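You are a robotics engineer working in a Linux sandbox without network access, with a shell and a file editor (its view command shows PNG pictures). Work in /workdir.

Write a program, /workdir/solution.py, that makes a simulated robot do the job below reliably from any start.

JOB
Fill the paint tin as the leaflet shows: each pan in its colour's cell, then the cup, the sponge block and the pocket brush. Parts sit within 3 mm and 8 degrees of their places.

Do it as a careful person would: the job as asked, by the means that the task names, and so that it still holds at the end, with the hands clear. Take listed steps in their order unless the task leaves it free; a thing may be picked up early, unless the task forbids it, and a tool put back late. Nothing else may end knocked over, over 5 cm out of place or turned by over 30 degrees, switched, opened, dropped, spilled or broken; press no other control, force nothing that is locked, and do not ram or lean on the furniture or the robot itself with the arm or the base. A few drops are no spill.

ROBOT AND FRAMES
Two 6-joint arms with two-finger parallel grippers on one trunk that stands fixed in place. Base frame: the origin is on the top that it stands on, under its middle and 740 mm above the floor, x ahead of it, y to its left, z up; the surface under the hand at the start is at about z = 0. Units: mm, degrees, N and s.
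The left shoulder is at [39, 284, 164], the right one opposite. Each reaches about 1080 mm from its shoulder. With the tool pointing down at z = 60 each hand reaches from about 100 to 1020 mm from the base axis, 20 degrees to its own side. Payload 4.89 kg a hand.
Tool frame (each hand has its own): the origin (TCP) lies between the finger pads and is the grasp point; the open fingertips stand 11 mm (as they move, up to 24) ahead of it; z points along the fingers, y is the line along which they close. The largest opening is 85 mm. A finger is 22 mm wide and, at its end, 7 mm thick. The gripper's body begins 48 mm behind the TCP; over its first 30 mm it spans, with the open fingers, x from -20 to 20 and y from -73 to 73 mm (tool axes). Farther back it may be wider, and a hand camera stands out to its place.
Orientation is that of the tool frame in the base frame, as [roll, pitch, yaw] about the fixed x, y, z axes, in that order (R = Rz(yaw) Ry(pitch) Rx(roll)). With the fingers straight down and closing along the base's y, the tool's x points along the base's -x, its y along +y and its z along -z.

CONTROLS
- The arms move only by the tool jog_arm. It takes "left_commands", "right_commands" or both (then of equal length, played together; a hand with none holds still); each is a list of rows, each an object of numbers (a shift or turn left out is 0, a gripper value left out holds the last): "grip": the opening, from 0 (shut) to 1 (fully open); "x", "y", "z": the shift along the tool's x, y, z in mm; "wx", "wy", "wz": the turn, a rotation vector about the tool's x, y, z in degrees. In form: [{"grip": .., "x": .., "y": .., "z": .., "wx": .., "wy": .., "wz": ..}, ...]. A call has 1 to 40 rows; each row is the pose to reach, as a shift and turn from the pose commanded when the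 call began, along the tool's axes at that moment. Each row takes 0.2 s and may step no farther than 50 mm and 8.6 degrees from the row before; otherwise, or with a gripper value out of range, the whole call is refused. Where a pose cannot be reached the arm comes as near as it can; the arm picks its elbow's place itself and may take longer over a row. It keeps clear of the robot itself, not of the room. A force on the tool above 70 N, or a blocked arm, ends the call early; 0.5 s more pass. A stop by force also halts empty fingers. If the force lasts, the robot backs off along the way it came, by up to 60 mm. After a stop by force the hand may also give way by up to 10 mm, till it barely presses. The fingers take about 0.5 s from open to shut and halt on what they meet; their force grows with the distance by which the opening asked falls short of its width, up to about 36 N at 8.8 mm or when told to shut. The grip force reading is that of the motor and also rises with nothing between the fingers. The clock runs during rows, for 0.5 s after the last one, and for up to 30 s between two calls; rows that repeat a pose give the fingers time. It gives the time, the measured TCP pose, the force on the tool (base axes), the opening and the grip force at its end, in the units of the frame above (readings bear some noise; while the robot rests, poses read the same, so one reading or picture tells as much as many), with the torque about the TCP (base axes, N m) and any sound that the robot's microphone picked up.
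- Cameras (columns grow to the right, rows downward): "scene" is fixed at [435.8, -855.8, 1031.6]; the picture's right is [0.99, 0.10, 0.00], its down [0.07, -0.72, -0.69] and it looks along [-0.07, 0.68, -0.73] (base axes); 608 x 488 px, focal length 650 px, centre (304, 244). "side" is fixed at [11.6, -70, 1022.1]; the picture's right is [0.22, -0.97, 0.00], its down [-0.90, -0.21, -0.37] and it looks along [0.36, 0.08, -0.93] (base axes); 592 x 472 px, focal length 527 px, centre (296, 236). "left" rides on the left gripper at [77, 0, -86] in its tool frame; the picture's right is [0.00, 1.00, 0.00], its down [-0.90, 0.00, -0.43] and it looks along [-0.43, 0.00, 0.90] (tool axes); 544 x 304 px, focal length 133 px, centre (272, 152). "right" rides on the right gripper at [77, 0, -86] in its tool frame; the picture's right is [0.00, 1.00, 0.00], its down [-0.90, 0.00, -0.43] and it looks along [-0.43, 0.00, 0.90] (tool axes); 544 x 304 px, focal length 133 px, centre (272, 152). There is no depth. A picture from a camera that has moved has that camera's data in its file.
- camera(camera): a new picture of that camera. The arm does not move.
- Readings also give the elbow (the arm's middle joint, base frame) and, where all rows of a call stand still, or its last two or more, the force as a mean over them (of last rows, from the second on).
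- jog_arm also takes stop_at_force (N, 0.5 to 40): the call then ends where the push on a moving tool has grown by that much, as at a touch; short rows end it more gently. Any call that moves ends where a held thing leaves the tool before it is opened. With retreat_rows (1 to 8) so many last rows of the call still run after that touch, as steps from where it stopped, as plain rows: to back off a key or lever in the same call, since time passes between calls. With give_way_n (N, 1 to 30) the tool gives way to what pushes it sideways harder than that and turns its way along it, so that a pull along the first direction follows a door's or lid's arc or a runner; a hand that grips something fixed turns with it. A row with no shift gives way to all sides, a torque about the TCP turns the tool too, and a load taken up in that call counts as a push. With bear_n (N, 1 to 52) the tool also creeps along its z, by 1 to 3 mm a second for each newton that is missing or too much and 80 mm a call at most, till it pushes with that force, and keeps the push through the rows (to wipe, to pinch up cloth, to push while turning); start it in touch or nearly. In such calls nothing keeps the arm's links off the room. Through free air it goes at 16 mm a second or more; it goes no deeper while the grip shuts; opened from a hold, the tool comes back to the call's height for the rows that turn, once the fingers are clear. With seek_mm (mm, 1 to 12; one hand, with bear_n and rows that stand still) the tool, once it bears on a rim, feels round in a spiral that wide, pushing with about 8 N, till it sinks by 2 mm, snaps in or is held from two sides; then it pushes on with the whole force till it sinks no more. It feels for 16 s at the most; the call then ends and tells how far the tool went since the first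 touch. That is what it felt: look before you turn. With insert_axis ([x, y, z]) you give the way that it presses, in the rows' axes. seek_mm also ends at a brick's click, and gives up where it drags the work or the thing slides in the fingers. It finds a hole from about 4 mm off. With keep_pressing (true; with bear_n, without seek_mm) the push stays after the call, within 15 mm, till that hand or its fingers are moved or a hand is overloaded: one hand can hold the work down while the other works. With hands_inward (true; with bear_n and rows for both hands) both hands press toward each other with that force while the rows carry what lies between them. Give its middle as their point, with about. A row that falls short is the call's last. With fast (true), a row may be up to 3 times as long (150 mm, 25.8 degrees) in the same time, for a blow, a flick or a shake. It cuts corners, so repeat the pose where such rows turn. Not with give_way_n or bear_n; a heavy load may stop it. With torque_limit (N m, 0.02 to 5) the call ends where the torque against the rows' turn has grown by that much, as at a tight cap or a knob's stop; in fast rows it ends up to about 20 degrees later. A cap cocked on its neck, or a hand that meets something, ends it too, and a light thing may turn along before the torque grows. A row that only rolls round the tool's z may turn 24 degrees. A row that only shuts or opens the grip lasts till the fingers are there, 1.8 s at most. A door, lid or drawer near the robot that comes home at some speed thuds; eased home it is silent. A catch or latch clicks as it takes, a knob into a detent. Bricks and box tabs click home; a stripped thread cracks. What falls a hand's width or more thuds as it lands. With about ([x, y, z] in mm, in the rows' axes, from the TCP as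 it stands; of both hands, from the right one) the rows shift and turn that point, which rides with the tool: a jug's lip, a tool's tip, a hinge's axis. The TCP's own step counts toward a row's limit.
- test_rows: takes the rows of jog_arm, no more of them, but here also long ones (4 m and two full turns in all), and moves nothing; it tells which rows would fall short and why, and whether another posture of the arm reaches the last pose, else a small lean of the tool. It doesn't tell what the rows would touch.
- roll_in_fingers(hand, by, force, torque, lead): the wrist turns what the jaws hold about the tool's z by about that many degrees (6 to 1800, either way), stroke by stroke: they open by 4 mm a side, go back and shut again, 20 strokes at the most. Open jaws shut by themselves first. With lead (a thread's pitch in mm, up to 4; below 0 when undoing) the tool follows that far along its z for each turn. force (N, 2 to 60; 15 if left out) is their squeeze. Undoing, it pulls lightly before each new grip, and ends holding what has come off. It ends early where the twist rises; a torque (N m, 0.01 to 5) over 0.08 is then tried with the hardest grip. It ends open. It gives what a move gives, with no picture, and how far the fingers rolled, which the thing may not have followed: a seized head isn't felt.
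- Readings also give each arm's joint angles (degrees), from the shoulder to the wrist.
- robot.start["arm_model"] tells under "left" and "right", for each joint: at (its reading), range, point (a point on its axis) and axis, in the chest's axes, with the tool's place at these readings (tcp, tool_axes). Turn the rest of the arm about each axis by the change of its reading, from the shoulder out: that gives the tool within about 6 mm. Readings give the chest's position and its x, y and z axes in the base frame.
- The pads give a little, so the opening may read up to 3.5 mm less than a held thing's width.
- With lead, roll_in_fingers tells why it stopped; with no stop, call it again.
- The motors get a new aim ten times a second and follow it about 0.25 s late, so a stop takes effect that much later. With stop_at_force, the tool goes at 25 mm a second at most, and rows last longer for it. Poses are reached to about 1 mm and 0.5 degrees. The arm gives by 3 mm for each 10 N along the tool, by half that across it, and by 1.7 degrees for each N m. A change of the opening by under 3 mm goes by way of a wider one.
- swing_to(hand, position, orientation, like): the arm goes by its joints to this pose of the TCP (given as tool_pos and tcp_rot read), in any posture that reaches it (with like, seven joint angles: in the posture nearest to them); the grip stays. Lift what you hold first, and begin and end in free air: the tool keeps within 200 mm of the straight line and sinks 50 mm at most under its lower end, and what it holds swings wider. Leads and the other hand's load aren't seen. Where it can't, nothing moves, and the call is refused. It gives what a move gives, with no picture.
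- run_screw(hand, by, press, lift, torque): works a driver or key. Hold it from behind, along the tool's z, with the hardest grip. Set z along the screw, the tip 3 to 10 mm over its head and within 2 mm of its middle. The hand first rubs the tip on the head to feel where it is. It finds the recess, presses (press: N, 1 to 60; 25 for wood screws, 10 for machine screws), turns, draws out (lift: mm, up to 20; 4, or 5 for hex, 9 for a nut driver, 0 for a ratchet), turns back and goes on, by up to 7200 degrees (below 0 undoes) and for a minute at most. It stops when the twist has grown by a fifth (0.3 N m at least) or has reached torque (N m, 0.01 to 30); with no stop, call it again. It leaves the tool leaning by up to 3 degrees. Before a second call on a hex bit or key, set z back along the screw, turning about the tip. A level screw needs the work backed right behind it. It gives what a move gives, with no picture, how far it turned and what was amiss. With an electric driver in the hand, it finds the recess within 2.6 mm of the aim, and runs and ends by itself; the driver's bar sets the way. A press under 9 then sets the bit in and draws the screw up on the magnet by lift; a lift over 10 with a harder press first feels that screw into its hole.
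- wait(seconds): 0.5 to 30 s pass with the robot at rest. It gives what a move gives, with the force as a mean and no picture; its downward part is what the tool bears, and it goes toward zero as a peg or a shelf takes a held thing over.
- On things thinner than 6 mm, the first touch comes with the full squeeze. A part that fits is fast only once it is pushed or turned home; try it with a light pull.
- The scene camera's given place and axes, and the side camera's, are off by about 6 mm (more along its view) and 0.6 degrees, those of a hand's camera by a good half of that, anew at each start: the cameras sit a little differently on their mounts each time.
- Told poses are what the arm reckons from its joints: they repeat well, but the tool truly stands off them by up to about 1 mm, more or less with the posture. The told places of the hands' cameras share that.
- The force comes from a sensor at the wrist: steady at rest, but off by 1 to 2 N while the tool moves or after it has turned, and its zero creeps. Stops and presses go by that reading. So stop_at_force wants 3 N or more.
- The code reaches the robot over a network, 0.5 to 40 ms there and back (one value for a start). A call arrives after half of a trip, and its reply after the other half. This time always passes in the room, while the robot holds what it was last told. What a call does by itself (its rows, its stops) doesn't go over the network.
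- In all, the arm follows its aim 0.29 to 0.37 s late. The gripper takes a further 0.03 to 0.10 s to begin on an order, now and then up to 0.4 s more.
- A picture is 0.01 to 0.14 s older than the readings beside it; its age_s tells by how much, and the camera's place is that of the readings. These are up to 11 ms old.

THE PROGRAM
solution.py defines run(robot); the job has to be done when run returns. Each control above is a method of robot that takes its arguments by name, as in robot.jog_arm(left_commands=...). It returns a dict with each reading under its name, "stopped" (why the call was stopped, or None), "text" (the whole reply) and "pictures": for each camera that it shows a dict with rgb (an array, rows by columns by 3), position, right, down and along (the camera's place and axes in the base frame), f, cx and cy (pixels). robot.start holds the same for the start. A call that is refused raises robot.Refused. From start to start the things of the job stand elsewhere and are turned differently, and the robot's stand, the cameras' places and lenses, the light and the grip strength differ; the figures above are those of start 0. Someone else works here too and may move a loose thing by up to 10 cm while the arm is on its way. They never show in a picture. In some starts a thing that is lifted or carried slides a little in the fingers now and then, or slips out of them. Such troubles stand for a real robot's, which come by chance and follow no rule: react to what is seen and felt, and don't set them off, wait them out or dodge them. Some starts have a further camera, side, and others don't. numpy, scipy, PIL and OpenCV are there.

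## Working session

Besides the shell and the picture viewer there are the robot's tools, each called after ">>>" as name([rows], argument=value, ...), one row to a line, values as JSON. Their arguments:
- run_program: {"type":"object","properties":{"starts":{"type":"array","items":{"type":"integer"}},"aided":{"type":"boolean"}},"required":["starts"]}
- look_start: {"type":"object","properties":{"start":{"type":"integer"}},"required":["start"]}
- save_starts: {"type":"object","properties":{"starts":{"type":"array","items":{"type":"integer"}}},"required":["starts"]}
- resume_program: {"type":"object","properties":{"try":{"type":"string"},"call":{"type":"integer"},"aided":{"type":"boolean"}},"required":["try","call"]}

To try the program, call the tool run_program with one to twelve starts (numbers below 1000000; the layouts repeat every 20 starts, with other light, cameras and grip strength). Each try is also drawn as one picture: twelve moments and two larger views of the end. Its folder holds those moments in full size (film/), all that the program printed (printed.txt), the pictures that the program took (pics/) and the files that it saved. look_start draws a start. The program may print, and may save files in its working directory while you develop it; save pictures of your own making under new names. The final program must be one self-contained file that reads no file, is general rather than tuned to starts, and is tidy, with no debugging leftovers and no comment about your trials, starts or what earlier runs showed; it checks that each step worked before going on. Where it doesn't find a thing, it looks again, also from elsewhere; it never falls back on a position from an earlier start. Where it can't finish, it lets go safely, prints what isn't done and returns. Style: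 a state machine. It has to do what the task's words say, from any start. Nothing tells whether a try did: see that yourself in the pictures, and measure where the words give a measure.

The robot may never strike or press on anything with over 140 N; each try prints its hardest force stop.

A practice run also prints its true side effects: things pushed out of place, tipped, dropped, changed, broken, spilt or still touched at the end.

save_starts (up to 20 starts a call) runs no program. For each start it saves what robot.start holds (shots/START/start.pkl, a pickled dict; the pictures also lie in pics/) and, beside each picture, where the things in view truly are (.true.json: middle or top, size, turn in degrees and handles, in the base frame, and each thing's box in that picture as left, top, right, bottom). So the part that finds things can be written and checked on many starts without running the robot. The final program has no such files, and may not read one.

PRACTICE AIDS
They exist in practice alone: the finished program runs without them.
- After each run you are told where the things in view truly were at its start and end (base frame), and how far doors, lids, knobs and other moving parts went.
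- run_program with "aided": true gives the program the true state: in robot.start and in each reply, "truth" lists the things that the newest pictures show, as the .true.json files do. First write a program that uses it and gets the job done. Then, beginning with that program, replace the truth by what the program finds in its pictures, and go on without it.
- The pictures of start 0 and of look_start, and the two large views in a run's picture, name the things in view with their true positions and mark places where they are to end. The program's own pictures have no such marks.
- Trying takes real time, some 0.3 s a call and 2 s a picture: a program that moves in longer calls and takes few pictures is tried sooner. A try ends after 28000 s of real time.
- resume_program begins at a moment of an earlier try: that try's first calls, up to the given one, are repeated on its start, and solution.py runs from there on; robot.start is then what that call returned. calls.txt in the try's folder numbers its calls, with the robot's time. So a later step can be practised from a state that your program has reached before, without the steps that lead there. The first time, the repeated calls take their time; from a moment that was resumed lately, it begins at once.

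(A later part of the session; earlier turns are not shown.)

```bash
cd /workdir && ls && wc -l src/*.py && cat src/00_head.py src/10_geometry.py src/20_arm.py
```

```text
ba.npy
ba.py
ba2.py
ba3.py
ba4.py
base.py
build.py
cal.pkl
dev
lib.py
off.py
pics
runs
shots
solution.py
src
start0
t1.py
t10.py
t11.py
t2.py
t3.py
t4.py
t5.py
t6.py
t7.py
t8.py
t9.py
tinfit.pkl
util.py
v
   17 src/00_head.py
  113 src/10_geometry.py
  245 src/20_arm.py
  178 src/30_view.py
  180 src/40_tin.py
   79 src/50_shapes.py
  124 src/60_room.py
  171 src/65_find.py
 1107 total
"""Fill the paint tin: twelve pans into their colours' cells, then the cup, the sponge block and the brush.

Each hand camera is calibrated on the colour chart in the lid. The parts are found by fitting their shapes to the
hand cameras' pictures, and every grip and every way is checked against a model of what stands on the table.
The state machine (class Job) is at the end of the file. Units are mm, degrees and N.
"""
import copy
import enum
import functools
import itertools
from dataclasses import dataclass, field

import cv2
import numpy as np
from scipy.optimize import least_squares, linear_sum_assignment
from scipy.spatial.transform import Rotation

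# ---------------------------------------------------------------------------------------------------------------------
# Geometry
# ---------------------------------------------------------------------------------------------------------------------

X, Y, Z = np.eye(3)
DOWN = np.diag([-1.0, 1.0, -1.0])  # the tool's axes with the fingers down, closing along y


def unit(v):
    return v / (np.linalg.norm(v, axis=-1, keepdims=True) + 1e-12)


def turn(vector):
    """The matrix (or matrices) of a rotation vector."""
    return Rotation.from_rotvec(vector, degrees=True).as_matrix()


def turn_of(matrix):
    """The rotation vector of a matrix."""
    return Rotation.from_matrix(matrix).as_rotvec(degrees=True)


def angle(a, b):
    return np.degrees(np.arccos(np.clip(np.dot(unit(a), unit(b)), -1, 1)))


def grid(*axes):
    return np.array(list(itertools.product(*axes)), float)


class Pose:
    """A frame: its origin p and its axes, the columns of R."""

    def __init__(self, p=(0, 0, 0), R=np.eye(3)):
        self.p, self.R = np.array(p, float), np.array(R, float)

    def __matmul__(self, other):
        return Pose(self.world(other.p), self.R @ other.R)

    def inverse(self):
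        return Pose(-self.p @ self.R, self.R.T)

    def world(self, points):
        return np.asarray(points, float) @ self.R.T + self.p

    def local(self, points):
        return (np.asarray(points, float) - self.p) @ self.R

    def shifted(self, shift):
        return Pose(self.p + shift, self.R)

    def nudged(self, step):
        """Shifted by step[:3] and turned about its origin by step[3:], both in the outer axes."""
        return Pose(self.p + step[:3], turn(step[3:]) @ self.R)

    def gap(self, other):
        """The distance and the angle to another pose."""
        return np.linalg.norm(self.p - other.p), np.linalg.norm(turn_of(self.R.T @ other.R))


@dataclass
class Solid:
    """A box, or with round set a cylinder about its z."""
    pose: Pose
    half: np.ndarray
    round: bool = False

    def corners(self):
        return self.pose.world(grid((-1, 1), (-1, 1), (-1, 1)) * self.half)


def block(frame, xs, ys, zs, round=False):
    """The solid that spans these ranges of a frame."""
    low, high = np.array([xs, ys, zs], float).T
    return Solid(frame @ Pose((low + high) / 2), np.abs(high - low) / 2, round)


class Obstacles:
    """A set of solids, for the distance of points from them."""

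    def __init__(self, solids):
        self.R = np.array([s.pose.R for s in solids])
        self.p = np.array([s.pose.p for s in solids])
        self.half = np.array([s.half for s in solids])
        self.round = np.array([s.round for s in solids])

    def _distances(self, points, which):
        local = (points[None] - self.p[which, None]) @ self.R[which]
        out = np.abs(local) - self.half[which, None]
        round_ = self.round[which]
        if round_.any():
            out[round_, :, 0] = np.linalg.norm(local[round_, :, :2], axis=2) - self.half[which][round_, :1]
            out[round_, :, 1] = -1e3
        return np.linalg.norm(np.maximum(out, 0), axis=2) + np.minimum(out.max(2), 0)

    def distance(self, points, cap=1e3):
        """The signed distance of each point from the nearest solid, up to cap."""
        middle = points.mean(0)
        spread = np.linalg.norm(points - middle, axis=1).max()
        near = self._distances(middle[None], slice(None))[:, 0] < spread + cap
        return self._distances(points, near).min(0, initial=cap)


def along_line(a, b, step):
    """Points from a to b, at most step apart."""
    return np.linspace(a, b, int(np.ceil(np.linalg.norm(np.subtract(b, a)) / step)) + 1)


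def balls(points, radius):
    points = np.atleast_2d(points)
    return np.column_stack([points, np.full(len(points), radius)])


# ---------------------------------------------------------------------------------------------------------------------
# The robot
# ---------------------------------------------------------------------------------------------------------------------

FULL_OPENING = 85.0
PAD_HALF_WIDTH = 11.0
TWIST_LIMIT = 166.0
CAMERA_IN_TOOL = np.array([77.0, 0.0, -86.0])


class Trouble(Exception):
    """A step didn't work; the state machine makes the hand safe and looks again."""


def tip_reach(opening):
    """How far the fingertips stand ahead of the TCP."""
    return np.interp(opening, (0, 12, 19, 30, 36, 43, 51, 68, 85), (24, 24.2, 24.1, 23.4, 23, 22, 20.8, 16.8, 11))


@functools.lru_cache(maxsize=None)
def _hand_shape(opening):
    tip, inner = tip_reach(opening), opening / 2
    across = np.linspace(-PAD_HALF_WIDTH, PAD_HALF_WIDTH, 9)
    finger = np.vstack([grid(across, inner + np.array([0, 3.6, 7.2]), (tip, tip - 4)),
                        grid(across[::2], inner + np.array([0, 6.5, 13.2]), tip - np.array([8, 12, 17, 23, 30, 37]))])
    links = [balls(along_line((x, inner + 22, tip - 54), (x, 60, -72), 12), 12) for x in (-7, 7)]
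    links += [balls(along_line((x, inner + 7, tip - 46), (x, 13, -80), 12), 9) for x in (-11, 11)]
    links = np.vstack(links)
    body = [balls(grid((0,), (0,), (-112, -140, -170, -200)), 43), balls(grid((0,), (-18, 18), (-72,)), 24),
            balls(grid((-38,), (-8, 8), (-90, -108)), 19), balls((86, 0, -98), 23), balls((58, 0, -112), 11)]
    return np.vstack([finger, finger * (1, -1, 1)]), np.vstack([links, links * (1, -1, 1, 1)] + body)


def hand_shape(opening):
    """In the tool frame: points on the fingers, and balls (x, y, z, radius) for the rest of the hand."""
    return _hand_shape(round(float(opening) * 2) / 2)


def hand_outline(opening):
    """The convex pieces of the hand that its own camera sees, each as points in the tool frame."""
    tip, inner = tip_reach(opening), opening / 2
    pieces = [grid((-11, 11), (inner, inner + 7.2), (tip, tip - 40)),
              grid((-9, 9), (inner + 7, inner + 13.5), (tip - 7, tip - 42)),
              np.vstack([grid((-19.5, 19.5), (inner, inner + 34), (tip - 39, tip - 50)),
                         grid((-19.5, 19.5), (5, 73), (-75,))])]
    return pieces + [p * (1, -1, 1) for p in pieces] + [grid((-20, 20), (-45, 45), (-46, -75))]


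@dataclass
class Posture:
    twist: float        # of the last joint
    inward: np.ndarray  # the tool's x at no twist
    wrist: np.ndarray   # balls
    links: np.ndarray   # balls: upper arm and forearm
    stand: np.ndarray   # balls: foot and shoulder


class Arm:
    """One arm with its hand and camera. Poses are the told ones plus the offset that the calibration found."""

    def __init__(self, rig, side):
        self.rig, self.side = rig, side
        self.sign = 1 if side == "left" else -1
        model = rig.robot.start["arm_model"][side]
        point, lateral = np.array(model["point"]), np.array(model["axis"][1])
        tool_axis = np.array(model["tool_axes"][2])

        def across(v, axis):
            return np.linalg.norm(v - (v @ axis) * axis)

        self.base = point[0] + rig.readings["chest position"]
        self.shoulder_out, self.wrist_out = (point[[1, 5]] - point[0]) @ lateral
        self.upper, self.fore = across(point[3] - point[1], lateral), across(point[4] - point[3], lateral)
        self.wrist_length = across(point[6] - point[5], tool_axis)
        self.tool_length = (model["tcp"] - point[5]) @ tool_axis
        self.offset = np.zeros(3)
        self.mount = Pose()  # the camera's true frame in its told frame
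        self.balance = np.ones(3, np.float32)  # the colour of white in its pictures
        self.aim = self.pose  # the pose last commanded

    def reading(self, name):
        return self.rig.readings[f"{self.side}_{name}"]

    @property
    def pose(self):
        return Pose(self.reading("tool_pos") + self.offset,
                    Rotation.from_euler("xyz", self.reading("tcp_rot"), degrees=True).as_matrix())

    @property
    def opening(self):
        return self.reading("opening")

    @property
    def force(self):
        return np.array(self.reading("ft_force"))

    @property
    def twist(self):
        posture = self.posture(self.aim)
        return posture.twist if posture else 0.0

    @property
    def level(self):
        """The tool's axes as they are, but with the fingers straight down."""
        y = self.aim.R[:, 1]
        return turn(np.degrees(np.arctan2(-y[0], y[1])) * Z) @ DOWN

    @property
    def park(self):
        """A pose high over its own side, from which it is out of the other arm's way."""
        return Pose((self.base[0] + 440, self.base[1] + self.wrist_out - 30 + self.sign * 20, 400), DOWN)

    def recalibrate(self, mount, offset):
        self.aim = self.aim.shifted(offset - self.offset)
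        self.mount, self.offset = mount, offset

    def _plane(self, position, tool_axis):
        """The wrist point, and the forward and lateral directions of the arm's plane."""
        wrist = position - self.tool_length * tool_axis
        out = wrist - self.base
        heading = np.arctan2(out[1], out[0]) - np.arcsin(np.clip(self.wrist_out / np.hypot(*out[:2]), -1, 1))
        cos, sin = np.cos(heading), np.sin(heading)
        return wrist, np.array([cos, sin, 0]), np.array([-sin, cos, 0])

    def posture(self, pose):
        """How the arm stands with the tool at this pose; None where it is out of reach."""
        tool_axis = pose.R[:, 2]
        wrist, forward, lateral = self._plane(pose.p, tool_axis)
        inward = np.cross(lateral, tool_axis)
        if np.linalg.norm(inward) < 0.45:
            return None
        inward = unit(inward)
        knuckle = wrist + self.wrist_length * inward
        out, up = (knuckle - self.base) @ forward, knuckle[2] - self.base[2]
        span = np.hypot(out, up)
        if out < 30 or not 140 < span < self.upper + self.fore - 6:
            return None
        lift = np.arctan2(up, out) + np.arccos((self.upper ** 2 + span ** 2 - self.fore ** 2) / (2 * self.upper * span))
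        elbow = self.base + self.upper * (np.cos(lift) * forward + np.sin(lift) * Z)
        forearm_end, aside = knuckle - self.wrist_out * lateral, self.shoulder_out * lateral
        x = pose.R[:, 0]
        return Posture(
            np.degrees(np.arctan2(np.cross(inward, x) @ tool_axis, inward @ x)), inward,
            balls(np.vstack([np.linspace(wrist - 15 * tool_axis, knuckle + 15 * inward, 4),
                             np.linspace(knuckle, forearm_end - 0.1 * aside, 4)]), 48),
            np.vstack([balls(np.linspace(self.base + aside, elbow + aside, 10), 52),
                       balls(np.linspace(elbow, forearm_end, 10), 46)]),
            balls(np.vstack([np.linspace(self.base * (1, 1, 0), self.base + 15 * Z, 5),
                             np.linspace(self.base, self.base + 1.1 * aside, 4)]), 62))

    def twisted(self, position, tool_axis, twist):
        """The pose with this place and direction of the tool, and this twist of the last joint."""
        inward = unit(np.cross(self._plane(position, tool_axis)[2], tool_axis))
        x = turn(twist * tool_axis) @ inward
        return Pose(position, np.column_stack([x, np.cross(tool_axis, x), tool_axis]))

    def between(self, start, goal, step=42.0, turn_step=7.5):
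        """Poses on the straight way from start to goal, turning so that the last joint stays in its range."""
        a, b = self.posture(start), self.posture(goal)
        if a is None or b is None:
            return [start.nudged(t * np.r_[goal.p - start.p, turn_of(goal.R @ start.R.T)])
                    for t in np.linspace(0, 1, int(max(start.gap(goal) / np.array([step, turn_step]))) + 2)[1:]]
        count = int(np.linalg.norm(goal.p - start.p) / step) + 1
        while True:
            way = [self.twisted(start.p + t * (goal.p - start.p), unit((1 - t) * start.R[:, 2] + t * goal.R[:, 2]),
                                a.twist + t * (b.twist - a.twist)) for t in np.arange(1, count) / count] + [goal]
            widest = max(p.gap(q)[1] for p, q in zip([start] + way, way))
            if widest <= turn_step or count > 200:
                return way
            count = max(count + 1, int(count * widest / turn_step))

    def _rows(self, poses):
        rows, before = [], np.zeros(3)
        for pose in poses:
            turned = turn_of(self.aim.R.T @ pose.R)
            before = min(turned, turned - 360 * unit(turned), key=lambda w: np.linalg.norm(w - before))
            rows.append(dict(zip(("x", "y", "z", "wx", "wy", "wz"), np.r_[self.aim.local(pose.p), before].tolist())))
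        return rows

    def way(self, goals, step=42.0, start=None):
        poses = [start or self.aim]
        for goal in goals:
            poses += self.between(poses[-1], goal, step)
        return poses[1:]

    def reaches(self, goals):
        """Asks the robot whether it can go through these poses."""
        poses = self.way(goals)
        stride = int(np.ceil(len(poses) / 40))
        poses = poses[::-stride][::-1]
        try:
            reply = self.rig.robot.test_rows(**{f"{self.side}_commands": self._rows(poses)})
        except self.rig.robot.Refused:
            return False
        return "fall short" not in reply["text"]

    def move(self, goals, opening=None, step=42.0, settle=0, touch=None):
        """Goes through the poses. Returns why it stopped early, or None."""
        poses = self.way(goals, step)
        poses += poses[-1:] * settle
        while poses:
            count = 1
            while count < min(len(poses), 40) and self.aim.gap(poses[count])[1] < 160:
                count += 1
            rows = self._rows(poses[:count])
            if opening is not None:
                rows = [dict(row, grip=float(np.clip(opening / FULL_OPENING, 0, 1))) for row in rows]
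            options = {"stop_at_force": touch} if touch else {}
            self.rig.readings = self.rig.robot.jog_arm(**{f"{self.side}_commands": rows}, **options)
            stopped = self.rig.readings["stopped"]
            distance, turned = self.pose.gap(poses[count - 1])
            if stopped or distance > 4 or turned > 2.5:
                self.aim = self.pose
                return stopped or "the arm fell short"
            self.aim, poses = poses[count - 1], poses[count:]
            if not touch:
                self.aim = self.aim.nudged(0.25 * np.r_[self.pose.p - self.aim.p, turn_of(self.pose.R @ self.aim.R.T)])
        return None

    def go(self, goals, **options):
        """As move, where a stop isn't expected."""
        stopped = self.move(goals, **options)
        if stopped:
            raise Trouble(f"the {self.side} arm stopped: {stopped}")

    def grip(self, opening):
        rows = [{"grip": float(np.clip(opening / FULL_OPENING, 0, 1))}] * 2
        self.rig.readings = self.rig.robot.jog_arm(**{f"{self.side}_commands": rows})

    def look(self):
        return View(self, self.rig.robot.camera(camera=self.side)["pictures"][self.side])


class Rig:
    """The robot, its newest readings and its arms."""

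    def __init__(self, robot):
        self.robot, self.readings = robot, robot.start
        self.left, self.right = Arm(self, "left"), Arm(self, "right")
        self.arms = (self.left, self.right)

    def other(self, arm):
        return self.right if arm is self.left else self.left
```

```bash
cd /workdir && cat src/30_view.py src/40_tin.py
```

```text
# ---------------------------------------------------------------------------------------------------------------------
# Pictures
# ---------------------------------------------------------------------------------------------------------------------

EDGE_NOISE = 0.35  # pixels
LEAST_EDGE = 7.0  # grey levels per pixel


def sample(image, pixels, method=cv2.INTER_LINEAR):
    """The image's values at these (column, row) places, which may have any shape."""
    flat = np.asarray(pixels, np.float32).reshape(-1, 2)
    count = len(flat)
    flat = np.vstack([flat, np.zeros((256 - count % 256, 2), np.float32)]).reshape(-1, 256, 2)
    values = cv2.remap(image, flat, None, method, borderMode=cv2.BORDER_REPLICATE)
    return values.reshape(-1, *image.shape[2:])[:count].reshape(*np.shape(pixels)[:-1], *image.shape[2:])


def solve(misses, x, spread, rounds=3):
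    """Robust least squares: makes misses(x) small, in pixels, while x stays within about spread of zero."""
    for _ in range(rounds):
        now = misses(x)
        slopes = np.column_stack([(misses(x + 0.01 * step) - now) / 0.01 for step in np.eye(len(x))])
        weights = 1 / (EDGE_NOISE ** 2 + now ** 2)
        firmness = slopes.T @ (weights[:, None] * slopes) + np.diag(1 / spread ** 2)
        x = x - np.linalg.solve(firmness, slopes.T @ (weights * now) + x / spread ** 2)
    return x


def joined(outlines):
    return tuple(np.vstack(column) for column in zip(*outlines))


def line_edge(a, b, step):
    """An outline, which is points and the edge's direction at each, along a line and short of its ends."""
    points = along_line(a, b, step)[1:-1]
    return points, np.tile(unit(np.subtract(b, a)), (len(points), 1))


def rectangle_edges(middle, half, step):
    corners = middle + np.array([(-1, -1, 0), (1, -1, 0), (1, 1, 0), (-1, 1, 0)]) * (*half, 0)
    return joined([line_edge(a, b, step) for a, b in zip(corners, np.roll(corners, -1, 0))])


def circle_edges(middle, radius, count):
    spokes = turn(np.outer(np.arange(count) * 360 / count, Z)) @ X
    return middle + radius * spokes, np.cross(Z, spokes)


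@dataclass
class Edges:
    """Points of a model, in its own frame, and the edges at which a view shows them."""
    view: "View"
    points: np.ndarray
    pixels: np.ndarray
    normals: np.ndarray
    sought: int

    def misses(self, pose, camera=None):
        return ((self.view.pixels(pose.world(self.points), camera) - self.pixels) * self.normals).sum(1)


class View:
    """A picture of a hand camera. Its place follows the arm's newest calibration."""

    def __init__(self, arm, picture):
        self.arm, self.opening = arm, arm.opening
        self.f, self.centre = picture["f"], np.array([picture["cx"], picture["cy"]]) - 0.5
        axes = np.column_stack([picture[key] for key in ("right", "down", "along")])
        self.told = Pose(picture["position"], turn(turn_of(axes)))
        self.told_tool = arm.pose.shifted(-arm.offset)
        self.rgb = picture["rgb"].astype(np.float32)
        self.free = self._clear_of_robot()

    @property
    def camera(self):
        return (self.told @ self.arm.mount).shifted(self.arm.offset)

    @property
    def tool(self):
        return self.told_tool.shifted(self.arm.offset)

    def pixels(self, points, camera=None):
        local = (camera or self.camera).local(points)
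        return self.centre + self.f * local[..., :2] / np.maximum(local[..., 2:], 1.0)

    def cover(self, pieces, grow=0):
        """The pixels that convex pieces cover; each is given by points."""
        mask = np.zeros(self.rgb.shape[:2], np.uint8)
        for points in pieces:
            local = self.camera.local(points)
            ahead, behind = local[local[:, 2] >= 8], local[local[:, 2] < 8]
            if len(ahead):
                links = behind - ahead[:, None]
                cuts = ahead[:, None] + links * (8 - ahead[:, None, 2:]) / links[..., 2:]
                hull = cv2.convexHull(self.pixels(np.vstack([ahead, *cuts]), Pose()).astype(np.float32))
                cv2.fillConvexPoly(mask, np.round(hull * 8).astype(np.int32), 1, shift=3)
        return cv2.dilate(mask, np.ones((3, 3), np.uint8), iterations=grow) > 0 if grow else mask > 0

    def _clear_of_robot(self):
        pieces = [self.tool.world(piece) for piece in hand_outline(self.opening)]
        ball = 68 * unit(np.delete(grid(*[(-1, 0, 1)] * 3), 13, 0))
        for arm in self.arm.rig.arms:
            posture = arm.posture(arm.pose)
            ends = [arm.base * (1, 1, 0), arm.base] + ([posture.stand[-1, :3]] if posture else [])
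            pieces += [np.vstack([a + ball, b + ball]) for a, b in zip(ends, ends[1:])]
        free = ~self.cover(pieces, grow=2)
        free[:2] = free[-2:] = free[:, :2] = free[:, -2:] = False
        return free.astype(np.float32)

    def without(self, pieces):
        """The same view, blind where these convex pieces are."""
        view = copy.copy(self)
        view.free = self.free * ~self.cover(pieces, grow=1)
        return view

    def shows(self, points):
        return sample(self.free, self.pixels(points)) > 0.99

    def colours(self, points):
        """The white-balanced colours at these points."""
        return sample(self.rgb, self.pixels(points)) / self.arm.balance

    def plan(self, frame, xs, ys):
        """The picture as it falls on a frame's xy plane, with x down the rows; grey where it shows nothing."""
        points = frame.world(np.stack([*np.meshgrid(xs, ys, indexing="ij"), np.zeros((len(xs), len(ys)))], -1))
        return np.where(self.shows(points)[..., None], self.colours(points), np.float32(130))

    def edges(self, pose, outline, reach, innermost=False):
        """Seeks an edge within reach pixels of each point of an outline at this pose: a strong one near by, or
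        the first clear one on the way out from the outline's middle."""
        points, directions = outline
        world = pose.world(points)
        pixels = self.pixels(world)
        along = unit(self.pixels(world + 0.1 * directions @ pose.R.T) - pixels)
        normals = along[:, ::-1] * (1, -1)
        normals[(normals * (pixels - self.pixels(pose.p))).sum(1) < 0] *= -1
        shown = (sample(self.free, pixels[:, None] + normals[:, None] * [[-reach], [0], [reach]]) > 0.99).all(1)
        points, pixels, along, normals = points[shown], pixels[shown], along[shown], normals[shown]
        steps = np.arange(-round(4 * reach) - 3, round(4 * reach) + 4) / 4
        across = pixels[:, None] + normals[:, None] * steps[:, None]
        profile = sum(sample(self.rgb, across + side * along[:, None], cv2.INTER_CUBIC) for side in (-0.8, 0, 0.8)) / 3
        slope = np.linalg.norm(profile[:, 4:] - profile[:, :-4], axis=2)
        before, here, after = slope[:, :-2], slope[:, 1:-1], slope[:, 2:]
        peaks = (here >= before) & (here > after) & (here > LEAST_EDGE)
        if innermost:
            merit = peaks * (here > 0.5 * here.max(1, keepdims=True))
        else:
            merit = peaks * np.sqrt(here) * np.exp(-0.7 * (steps[3:-3] / reach) ** 2)
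        found = merit.any(1)
        pick = np.flatnonzero(found), merit[found].argmax(1)
        fine = 0.125 * (before[pick] - after[pick]) / (before[pick] - 2 * here[pick] + after[pick])
        pixels = pixels[found] + normals[found] * (steps[3:-3][pick[1]] + fine)[:, None]
        return Edges(self, points[found], pixels, normals[found], len(points))


def fit_outline(views, pose, outline, spread, reaches, innermost=False):
    """Moves a pose, within about spread (6 values), till outline(view, pose) lies on the edges in the views.
    Returns the pose and the edges."""
    step, edges = np.zeros(6), []
    for reach in reaches:
        now = pose.nudged(step)
        edges = [view.edges(now, outline(view, now), reach, innermost) for view in views]
        cameras = [view.camera for view in views]

        def misses(x):
            moved = pose.nudged(x)
            return np.concatenate([e.misses(moved, camera) for e, camera in zip(edges, cameras)])

        step = solve(misses, step, np.array(spread, float), rounds=2)
    return pose.nudged(step), edges


def agreement(pose, edges):
    """How many of the points that were sought lie on an edge, and their share."""
    hits = sum((np.abs(e.misses(pose)) < 0.7).sum() for e in edges)
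    return hits, hits / max(sum(e.sought for e in edges), 1)


# ---------------------------------------------------------------------------------------------------------------------
# The tin, in its own frame: the origin is on the table under the middle of its base, and x points to the open lid
# ---------------------------------------------------------------------------------------------------------------------

COLOURS = {"white": (225, 225, 222), "yellow": (235, 210, 30), "orange": (235, 130, 35), "red": (205, 35, 35),
           "pink": (235, 125, 175), "purple": (110, 55, 150), "blue": (35, 90, 195), "teal": (30, 160, 160),
           "green": (70, 155, 50), "brown": (115, 65, 35), "grey": (130, 130, 132), "black": (30, 30, 32)}
MAT_TOP, FLOOR, WALL_TOP, RIM_TOP, POST_TOP = 9.0, 13.0, 17.0, 24.1, 28.0
MAT_X, MAT_Y = (-75.5, 203.5), (-358.5, 358.5)
TIN_X, TIN_Y = (-62.5, 191.0), (-107.7, 107.7)
HINGE_X, RIM = (60.4, 68.4), 3.25
CELLS = dict(zip(COLOURS, grid((29.1, -28.85), 85.75 - 24 * np.arange(6), (FLOOR,))))
SWATCHES = dict(zip(COLOURS, grid((161.15, 103.2), 85.65 - 24 * np.arange(6), (FLOOR,))))
CUP_RING, SPONGE_FRAME = np.array([31.55, -78.1, FLOOR]), np.array([-30.8, -78.0, FLOOR])
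CRADLES = (-14.0, 66.0)  # the y of the two that hold the brush
SWATCH_HALF = np.array([16.15, 10.2])
PAPER_X = 127.0  # blank paper, between the rows of swatches
CHART = np.mean(list(SWATCHES.values()), 0)
CHART_EDGES = joined([rectangle_edges(middle, SWATCH_HALF, 4.5) for middle in SWATCHES.values()])
INSERT_EDGES = joined([rectangle_edges((*middle[:2], WALL_TOP), (15.6, 10.3), 7) for middle in CELLS.values()]
                      + [rectangle_edges((*SPONGE_FRAME[:2], WALL_TOP), half, 6) for half in ((14, 17.9), (16.9, 20.7))]
                      + [circle_edges((*CUP_RING[:2], 18.5), radius, 20) for radius in (18.2, 21.2)])


def tin_edges(view, tin):
    """The edges of the chart and the cells, and those of the black rim that stand out from this view."""
    eye = tin.local(view.camera.p)
    lines = []
    for side in (-1, 1):
        if side * eye[1] < 95:
            lines += [((x - 21, side * TIN_Y[1], RIM_TOP), (x + 21, side * TIN_Y[1], RIM_TOP)) for x in (0, 128)]
            lines += [((x - 43, side * (TIN_Y[1] - RIM), FLOOR), (x + 43, side * (TIN_Y[1] - RIM), FLOOR))
                      for x in (0, 128)]
    for low, high in ((TIN_X[0], TIN_X[0] + RIM), HINGE_X, (TIN_X[1] - RIM, TIN_X[1])):
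        near, far = (high, low) if eye[0] > high else (low, high)
        if abs(eye[0] - near) > 12 and TIN_X[0] < eye[0] < TIN_X[1]:
            lines += [((near, -90, FLOOR), (near, 90, FLOOR)), ((far, -60, RIM_TOP), (far, 60, RIM_TOP))]
    return joined([CHART_EDGES, INSERT_EDGES] + [line_edge(a, b, 9) for a, b in lines])


def tin_plan(xs, ys):
    """How the open tin looks from above."""
    x, y = np.meshgrid(xs, ys, indexing="ij")
    plan = np.full((*x.shape, 3), 215, np.float32)
    rim = np.minimum(np.abs(np.abs(x - 64) - 126), np.abs(x - 64)) < 5
    plan[rim | (np.abs(y) > 103)] = 45
    for name, middle in SWATCHES.items():
        plan[(np.abs(x - middle[0]) < SWATCH_HALF[0]) & (np.abs(y - middle[1]) < SWATCH_HALF[1])] = COLOURS[name]
    return cv2.GaussianBlur(plan, (0, 0), 0.8)


def match_tin(view, guess, xs, ys, step, reach, yaws):
    """Slides a part of the tin's plan over the view, up to reach from a guess. Returns the likeness and the pose."""
    template = tin_plan(np.arange(*xs, step), np.arange(*ys, step))
    pivot = np.array([np.mean(xs), np.mean(ys), 0])
    best = -1.0, guess
    for yaw in yaws:
        frame = guess @ Pose(pivot, turn(yaw * Z)) @ Pose(-pivot)
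        plan = view.plan(frame.shifted(FLOOR * Z), *(np.arange(a - reach, b + reach, step) for a, b in (xs, ys)))
        _, likeness, _, (column, row) = cv2.minMaxLoc(cv2.matchTemplate(plan, template, cv2.TM_CCOEFF_NORMED))
        if likeness > best[0]:
            best = likeness, frame @ Pose((row * step - reach, column * step - reach, 0))
    return best


def find_tin(view):
    """The tin's pose, to a few mm, in a picture from high above; None if it isn't in it."""
    whole = (TIN_X[0] - 2, TIN_X[1] + 2), (TIN_Y[0] - 2, TIN_Y[1] + 2)
    _, tin = match_tin(view, Pose(view.camera.p * (1, 1, 0)), *whole, 4, 400, np.arange(0, 360, 6))
    likeness, tin = match_tin(view, tin, *whole, 2, 20, np.arange(-5, 6))
    return tin if likeness > 0.5 else None


def find_chart(view, tin):
    """The tin's pose as the colour chart gives it in a view whose camera isn't calibrated yet."""
    _, tin = match_tin(view, tin, (80, 184), (-52, 102), 1, 20, (-2, -1, 0, 1, 2))
    chart, _ = fit_outline([view], tin @ Pose(CHART), lambda *_: (CHART_EDGES[0] - CHART, CHART_EDGES[1]),
                           (3, 3, 5, 1, 1, 1), (2, 2, 1.5, 1.2))
    return chart @ Pose(-CHART)


def sight_tin(view, tin):
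    """The tin's pose as this view alone gives it, and its edges there; None where they aren't found."""
    tin, edges = fit_outline([view], tin, tin_edges, (1.5, 1.5, 0.7, 0.15, 0.15, 0.4), (2.5, 2, 1.5, 1.2, 1))
    hits, share = agreement(tin, edges)
    return (tin, edges[0]) if hits > 80 and share > 0.5 else None


def calibrate(arm, sightings, tin, tin_known):
    """Finds how the camera sits on the hand from the tin's edges, seen with the hand turned in several ways.
    The first arm gives the tin's pose, which is returned; the second one gets an offset that makes it agree."""
    def misses(x):
        mount, moved = Pose(x[:3], turn(x[3:6])), tin.nudged(np.r_[x[6:8], 0, 0, 0, x[8]])
        return np.concatenate([edges.misses(moved, edges.view.told @ mount) for edges in sightings])

    x = solve(misses, np.zeros(9), np.array([8, 8, 8, 1, 1, 1, 30, 30, 3.0]), rounds=25)
    if np.median(np.abs(misses(x))) > 0.5:
        raise Trouble(f"the {arm.side} camera's pictures of the tin don't agree")
    seen = tin.nudged(np.r_[x[6:8], 0, 0, 0, x[8]])
    arm.recalibrate(Pose(x[:3], turn(x[3:6])), tin.p - seen.p if tin_known else np.zeros(3))
    return tin if tin_known else seen


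def read_chart(arm, views, tin):
    """Sets the arm's white balance from the chart's paper. Returns the swatches' colours as parts of white."""
    patch = grid((-2, 0, 2), (-5, 0, 5), (0,))
    whites, swatches = [], {name: [] for name in COLOURS}
    for view, (name, middle) in itertools.product(views, SWATCHES.items()):
        points = tin.world([middle + patch * (4, 1, 1), (PAPER_X, *middle[1:]) + patch])
        if view.shows(points).all():
            colour, white = np.median(sample(view.rgb, view.pixels(points)), 1)
            whites.append(white)
            swatches[name].append(colour / white)
    unclipped = sorted(whites, key=np.max)[:len(whites) // 2 + 1]
    arm.balance = np.median([white / white.mean() for white in unclipped], 0).astype(np.float32)
    return {name: np.median(seen, 0) if seen else np.array(COLOURS[name]) / 225 for name, seen in swatches.items()}


def tin_stops(tin):
    """The wooden blocks that keep the tin in its place."""
    spans = [((-72, -62), (73, 103)), ((191, 200), (73, 103)), ((-57, -27), (108, 117)), ((156, 186), (108, 117))]
    return [block(tin, xs, side * np.array(ys), (MAT_TOP, 21)) for xs, ys in spans for side in (-1, 1)]


def tin_solids(tin):
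    """The tin's floor and rim, the cells' walls, the brush's cradles and the stops."""
    solids = [block(tin, TIN_X, TIN_Y, (0, FLOOR)), block(tin, (-48, -10), (-99, 99), (0, WALL_TOP + 0.5)),
              block(tin, (10, 48), (-48, 99), (0, WALL_TOP + 0.5)),
              block(tin @ Pose(CUP_RING), (-21.3, 21.3), (-21.3, 21.3), (0, 6), round=True)]
    solids += [block(tin, xs, TIN_Y, (0, RIM_TOP + 1))
               for xs in ((TIN_X[0], TIN_X[0] + RIM), HINGE_X, (TIN_X[1] - RIM, TIN_X[1]))]
    for side in (-1, 1):
        solids.append(block(tin, TIN_X, (side * TIN_Y[1], side * (TIN_Y[1] - RIM)), (0, RIM_TOP + 1)))
        solids += [block(tin, (side * 6.5, side * 9.5), (y - 3, y + 3), (0, POST_TOP)) for y in CRADLES]
    return solids + [block(tin, (-6.5, 6.5), (y - 3, y + 3), (0, 22)) for y in CRADLES] + tin_stops(tin)


# ---------------------------------------------------------------------------------------------------------------------
# The leaflet, in its own frame: the origin is on the table under the middle of its foot, and it leans back along x
# ---------------------------------------------------------------------------------------------------------------------

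SHEET = Pose((0, 0, 4.75), turn(-60 * Y))
SHEET_X, SHEET_Y = (0.0, 297.0), (-210.0, 210.0)


def sheet_edges(view, leaflet):
    points, directions = rectangle_edges((SHEET_X[1] / 2, 0, 0), (SHEET_X[1] / 2, SHEET_Y[1]), 12)
    return SHEET.world(points), directions @ SHEET.R.T


def find_leaflet(view, tin):
    """The leaflet's pose, to about a cm, in a picture from high above; None if it isn't in it."""
    paper = view.rgb.min(2) / (view.rgb.max(2) + 1)
    paper = cv2.GaussianBlur(np.minimum(paper, 0.85) * (view.rgb.max(2) > 90), (0, 0), 1)

    def border(inset):
        return SHEET.world(np.vstack([grid((inset,), np.linspace(-200, 200, 16), (0,)),
                                      grid(np.linspace(15, 120, 6), (inset - 210, 210 - inset), (0,))]))

    places = tin.world(grid(np.arange(200, 440, 6), np.arange(-240, 241, 6), (0,)))
    best = 0.12, None
    for yaw in np.arange(-20, 21, 2):
        axes = turn(yaw * Z) @ tin.R
        inside, outside = (view.pixels(places[:, None] + border(inset) @ axes.T) for inset in (6, -7))
        shown = (sample(view.free, inside) > 0.99) & (sample(view.free, outside) > 0.99)
        contrast = ((sample(paper, inside) - sample(paper, outside)) * shown).sum(1) / np.maximum(shown.sum(1), 20)
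        if contrast.max() > best[0]:
            best = contrast.max(), Pose(places[contrast.argmax()], axes)
    return best[1] and refit_leaflet([view], best[1])


def refit_leaflet(views, leaflet):
    return fit_outline(views, leaflet, sheet_edges, (10, 10, 0.01, 0.01, 0.01, 2), (4, 3, 2, 1.5))[0]


def leaflet_solids(leaflet):
    """The sheet and its stand."""
    return [block(leaflet @ SHEET, SHEET_X, SHEET_Y, (-6, 1)), block(leaflet, (0, 195), SHEET_Y, (0, 10))]
```

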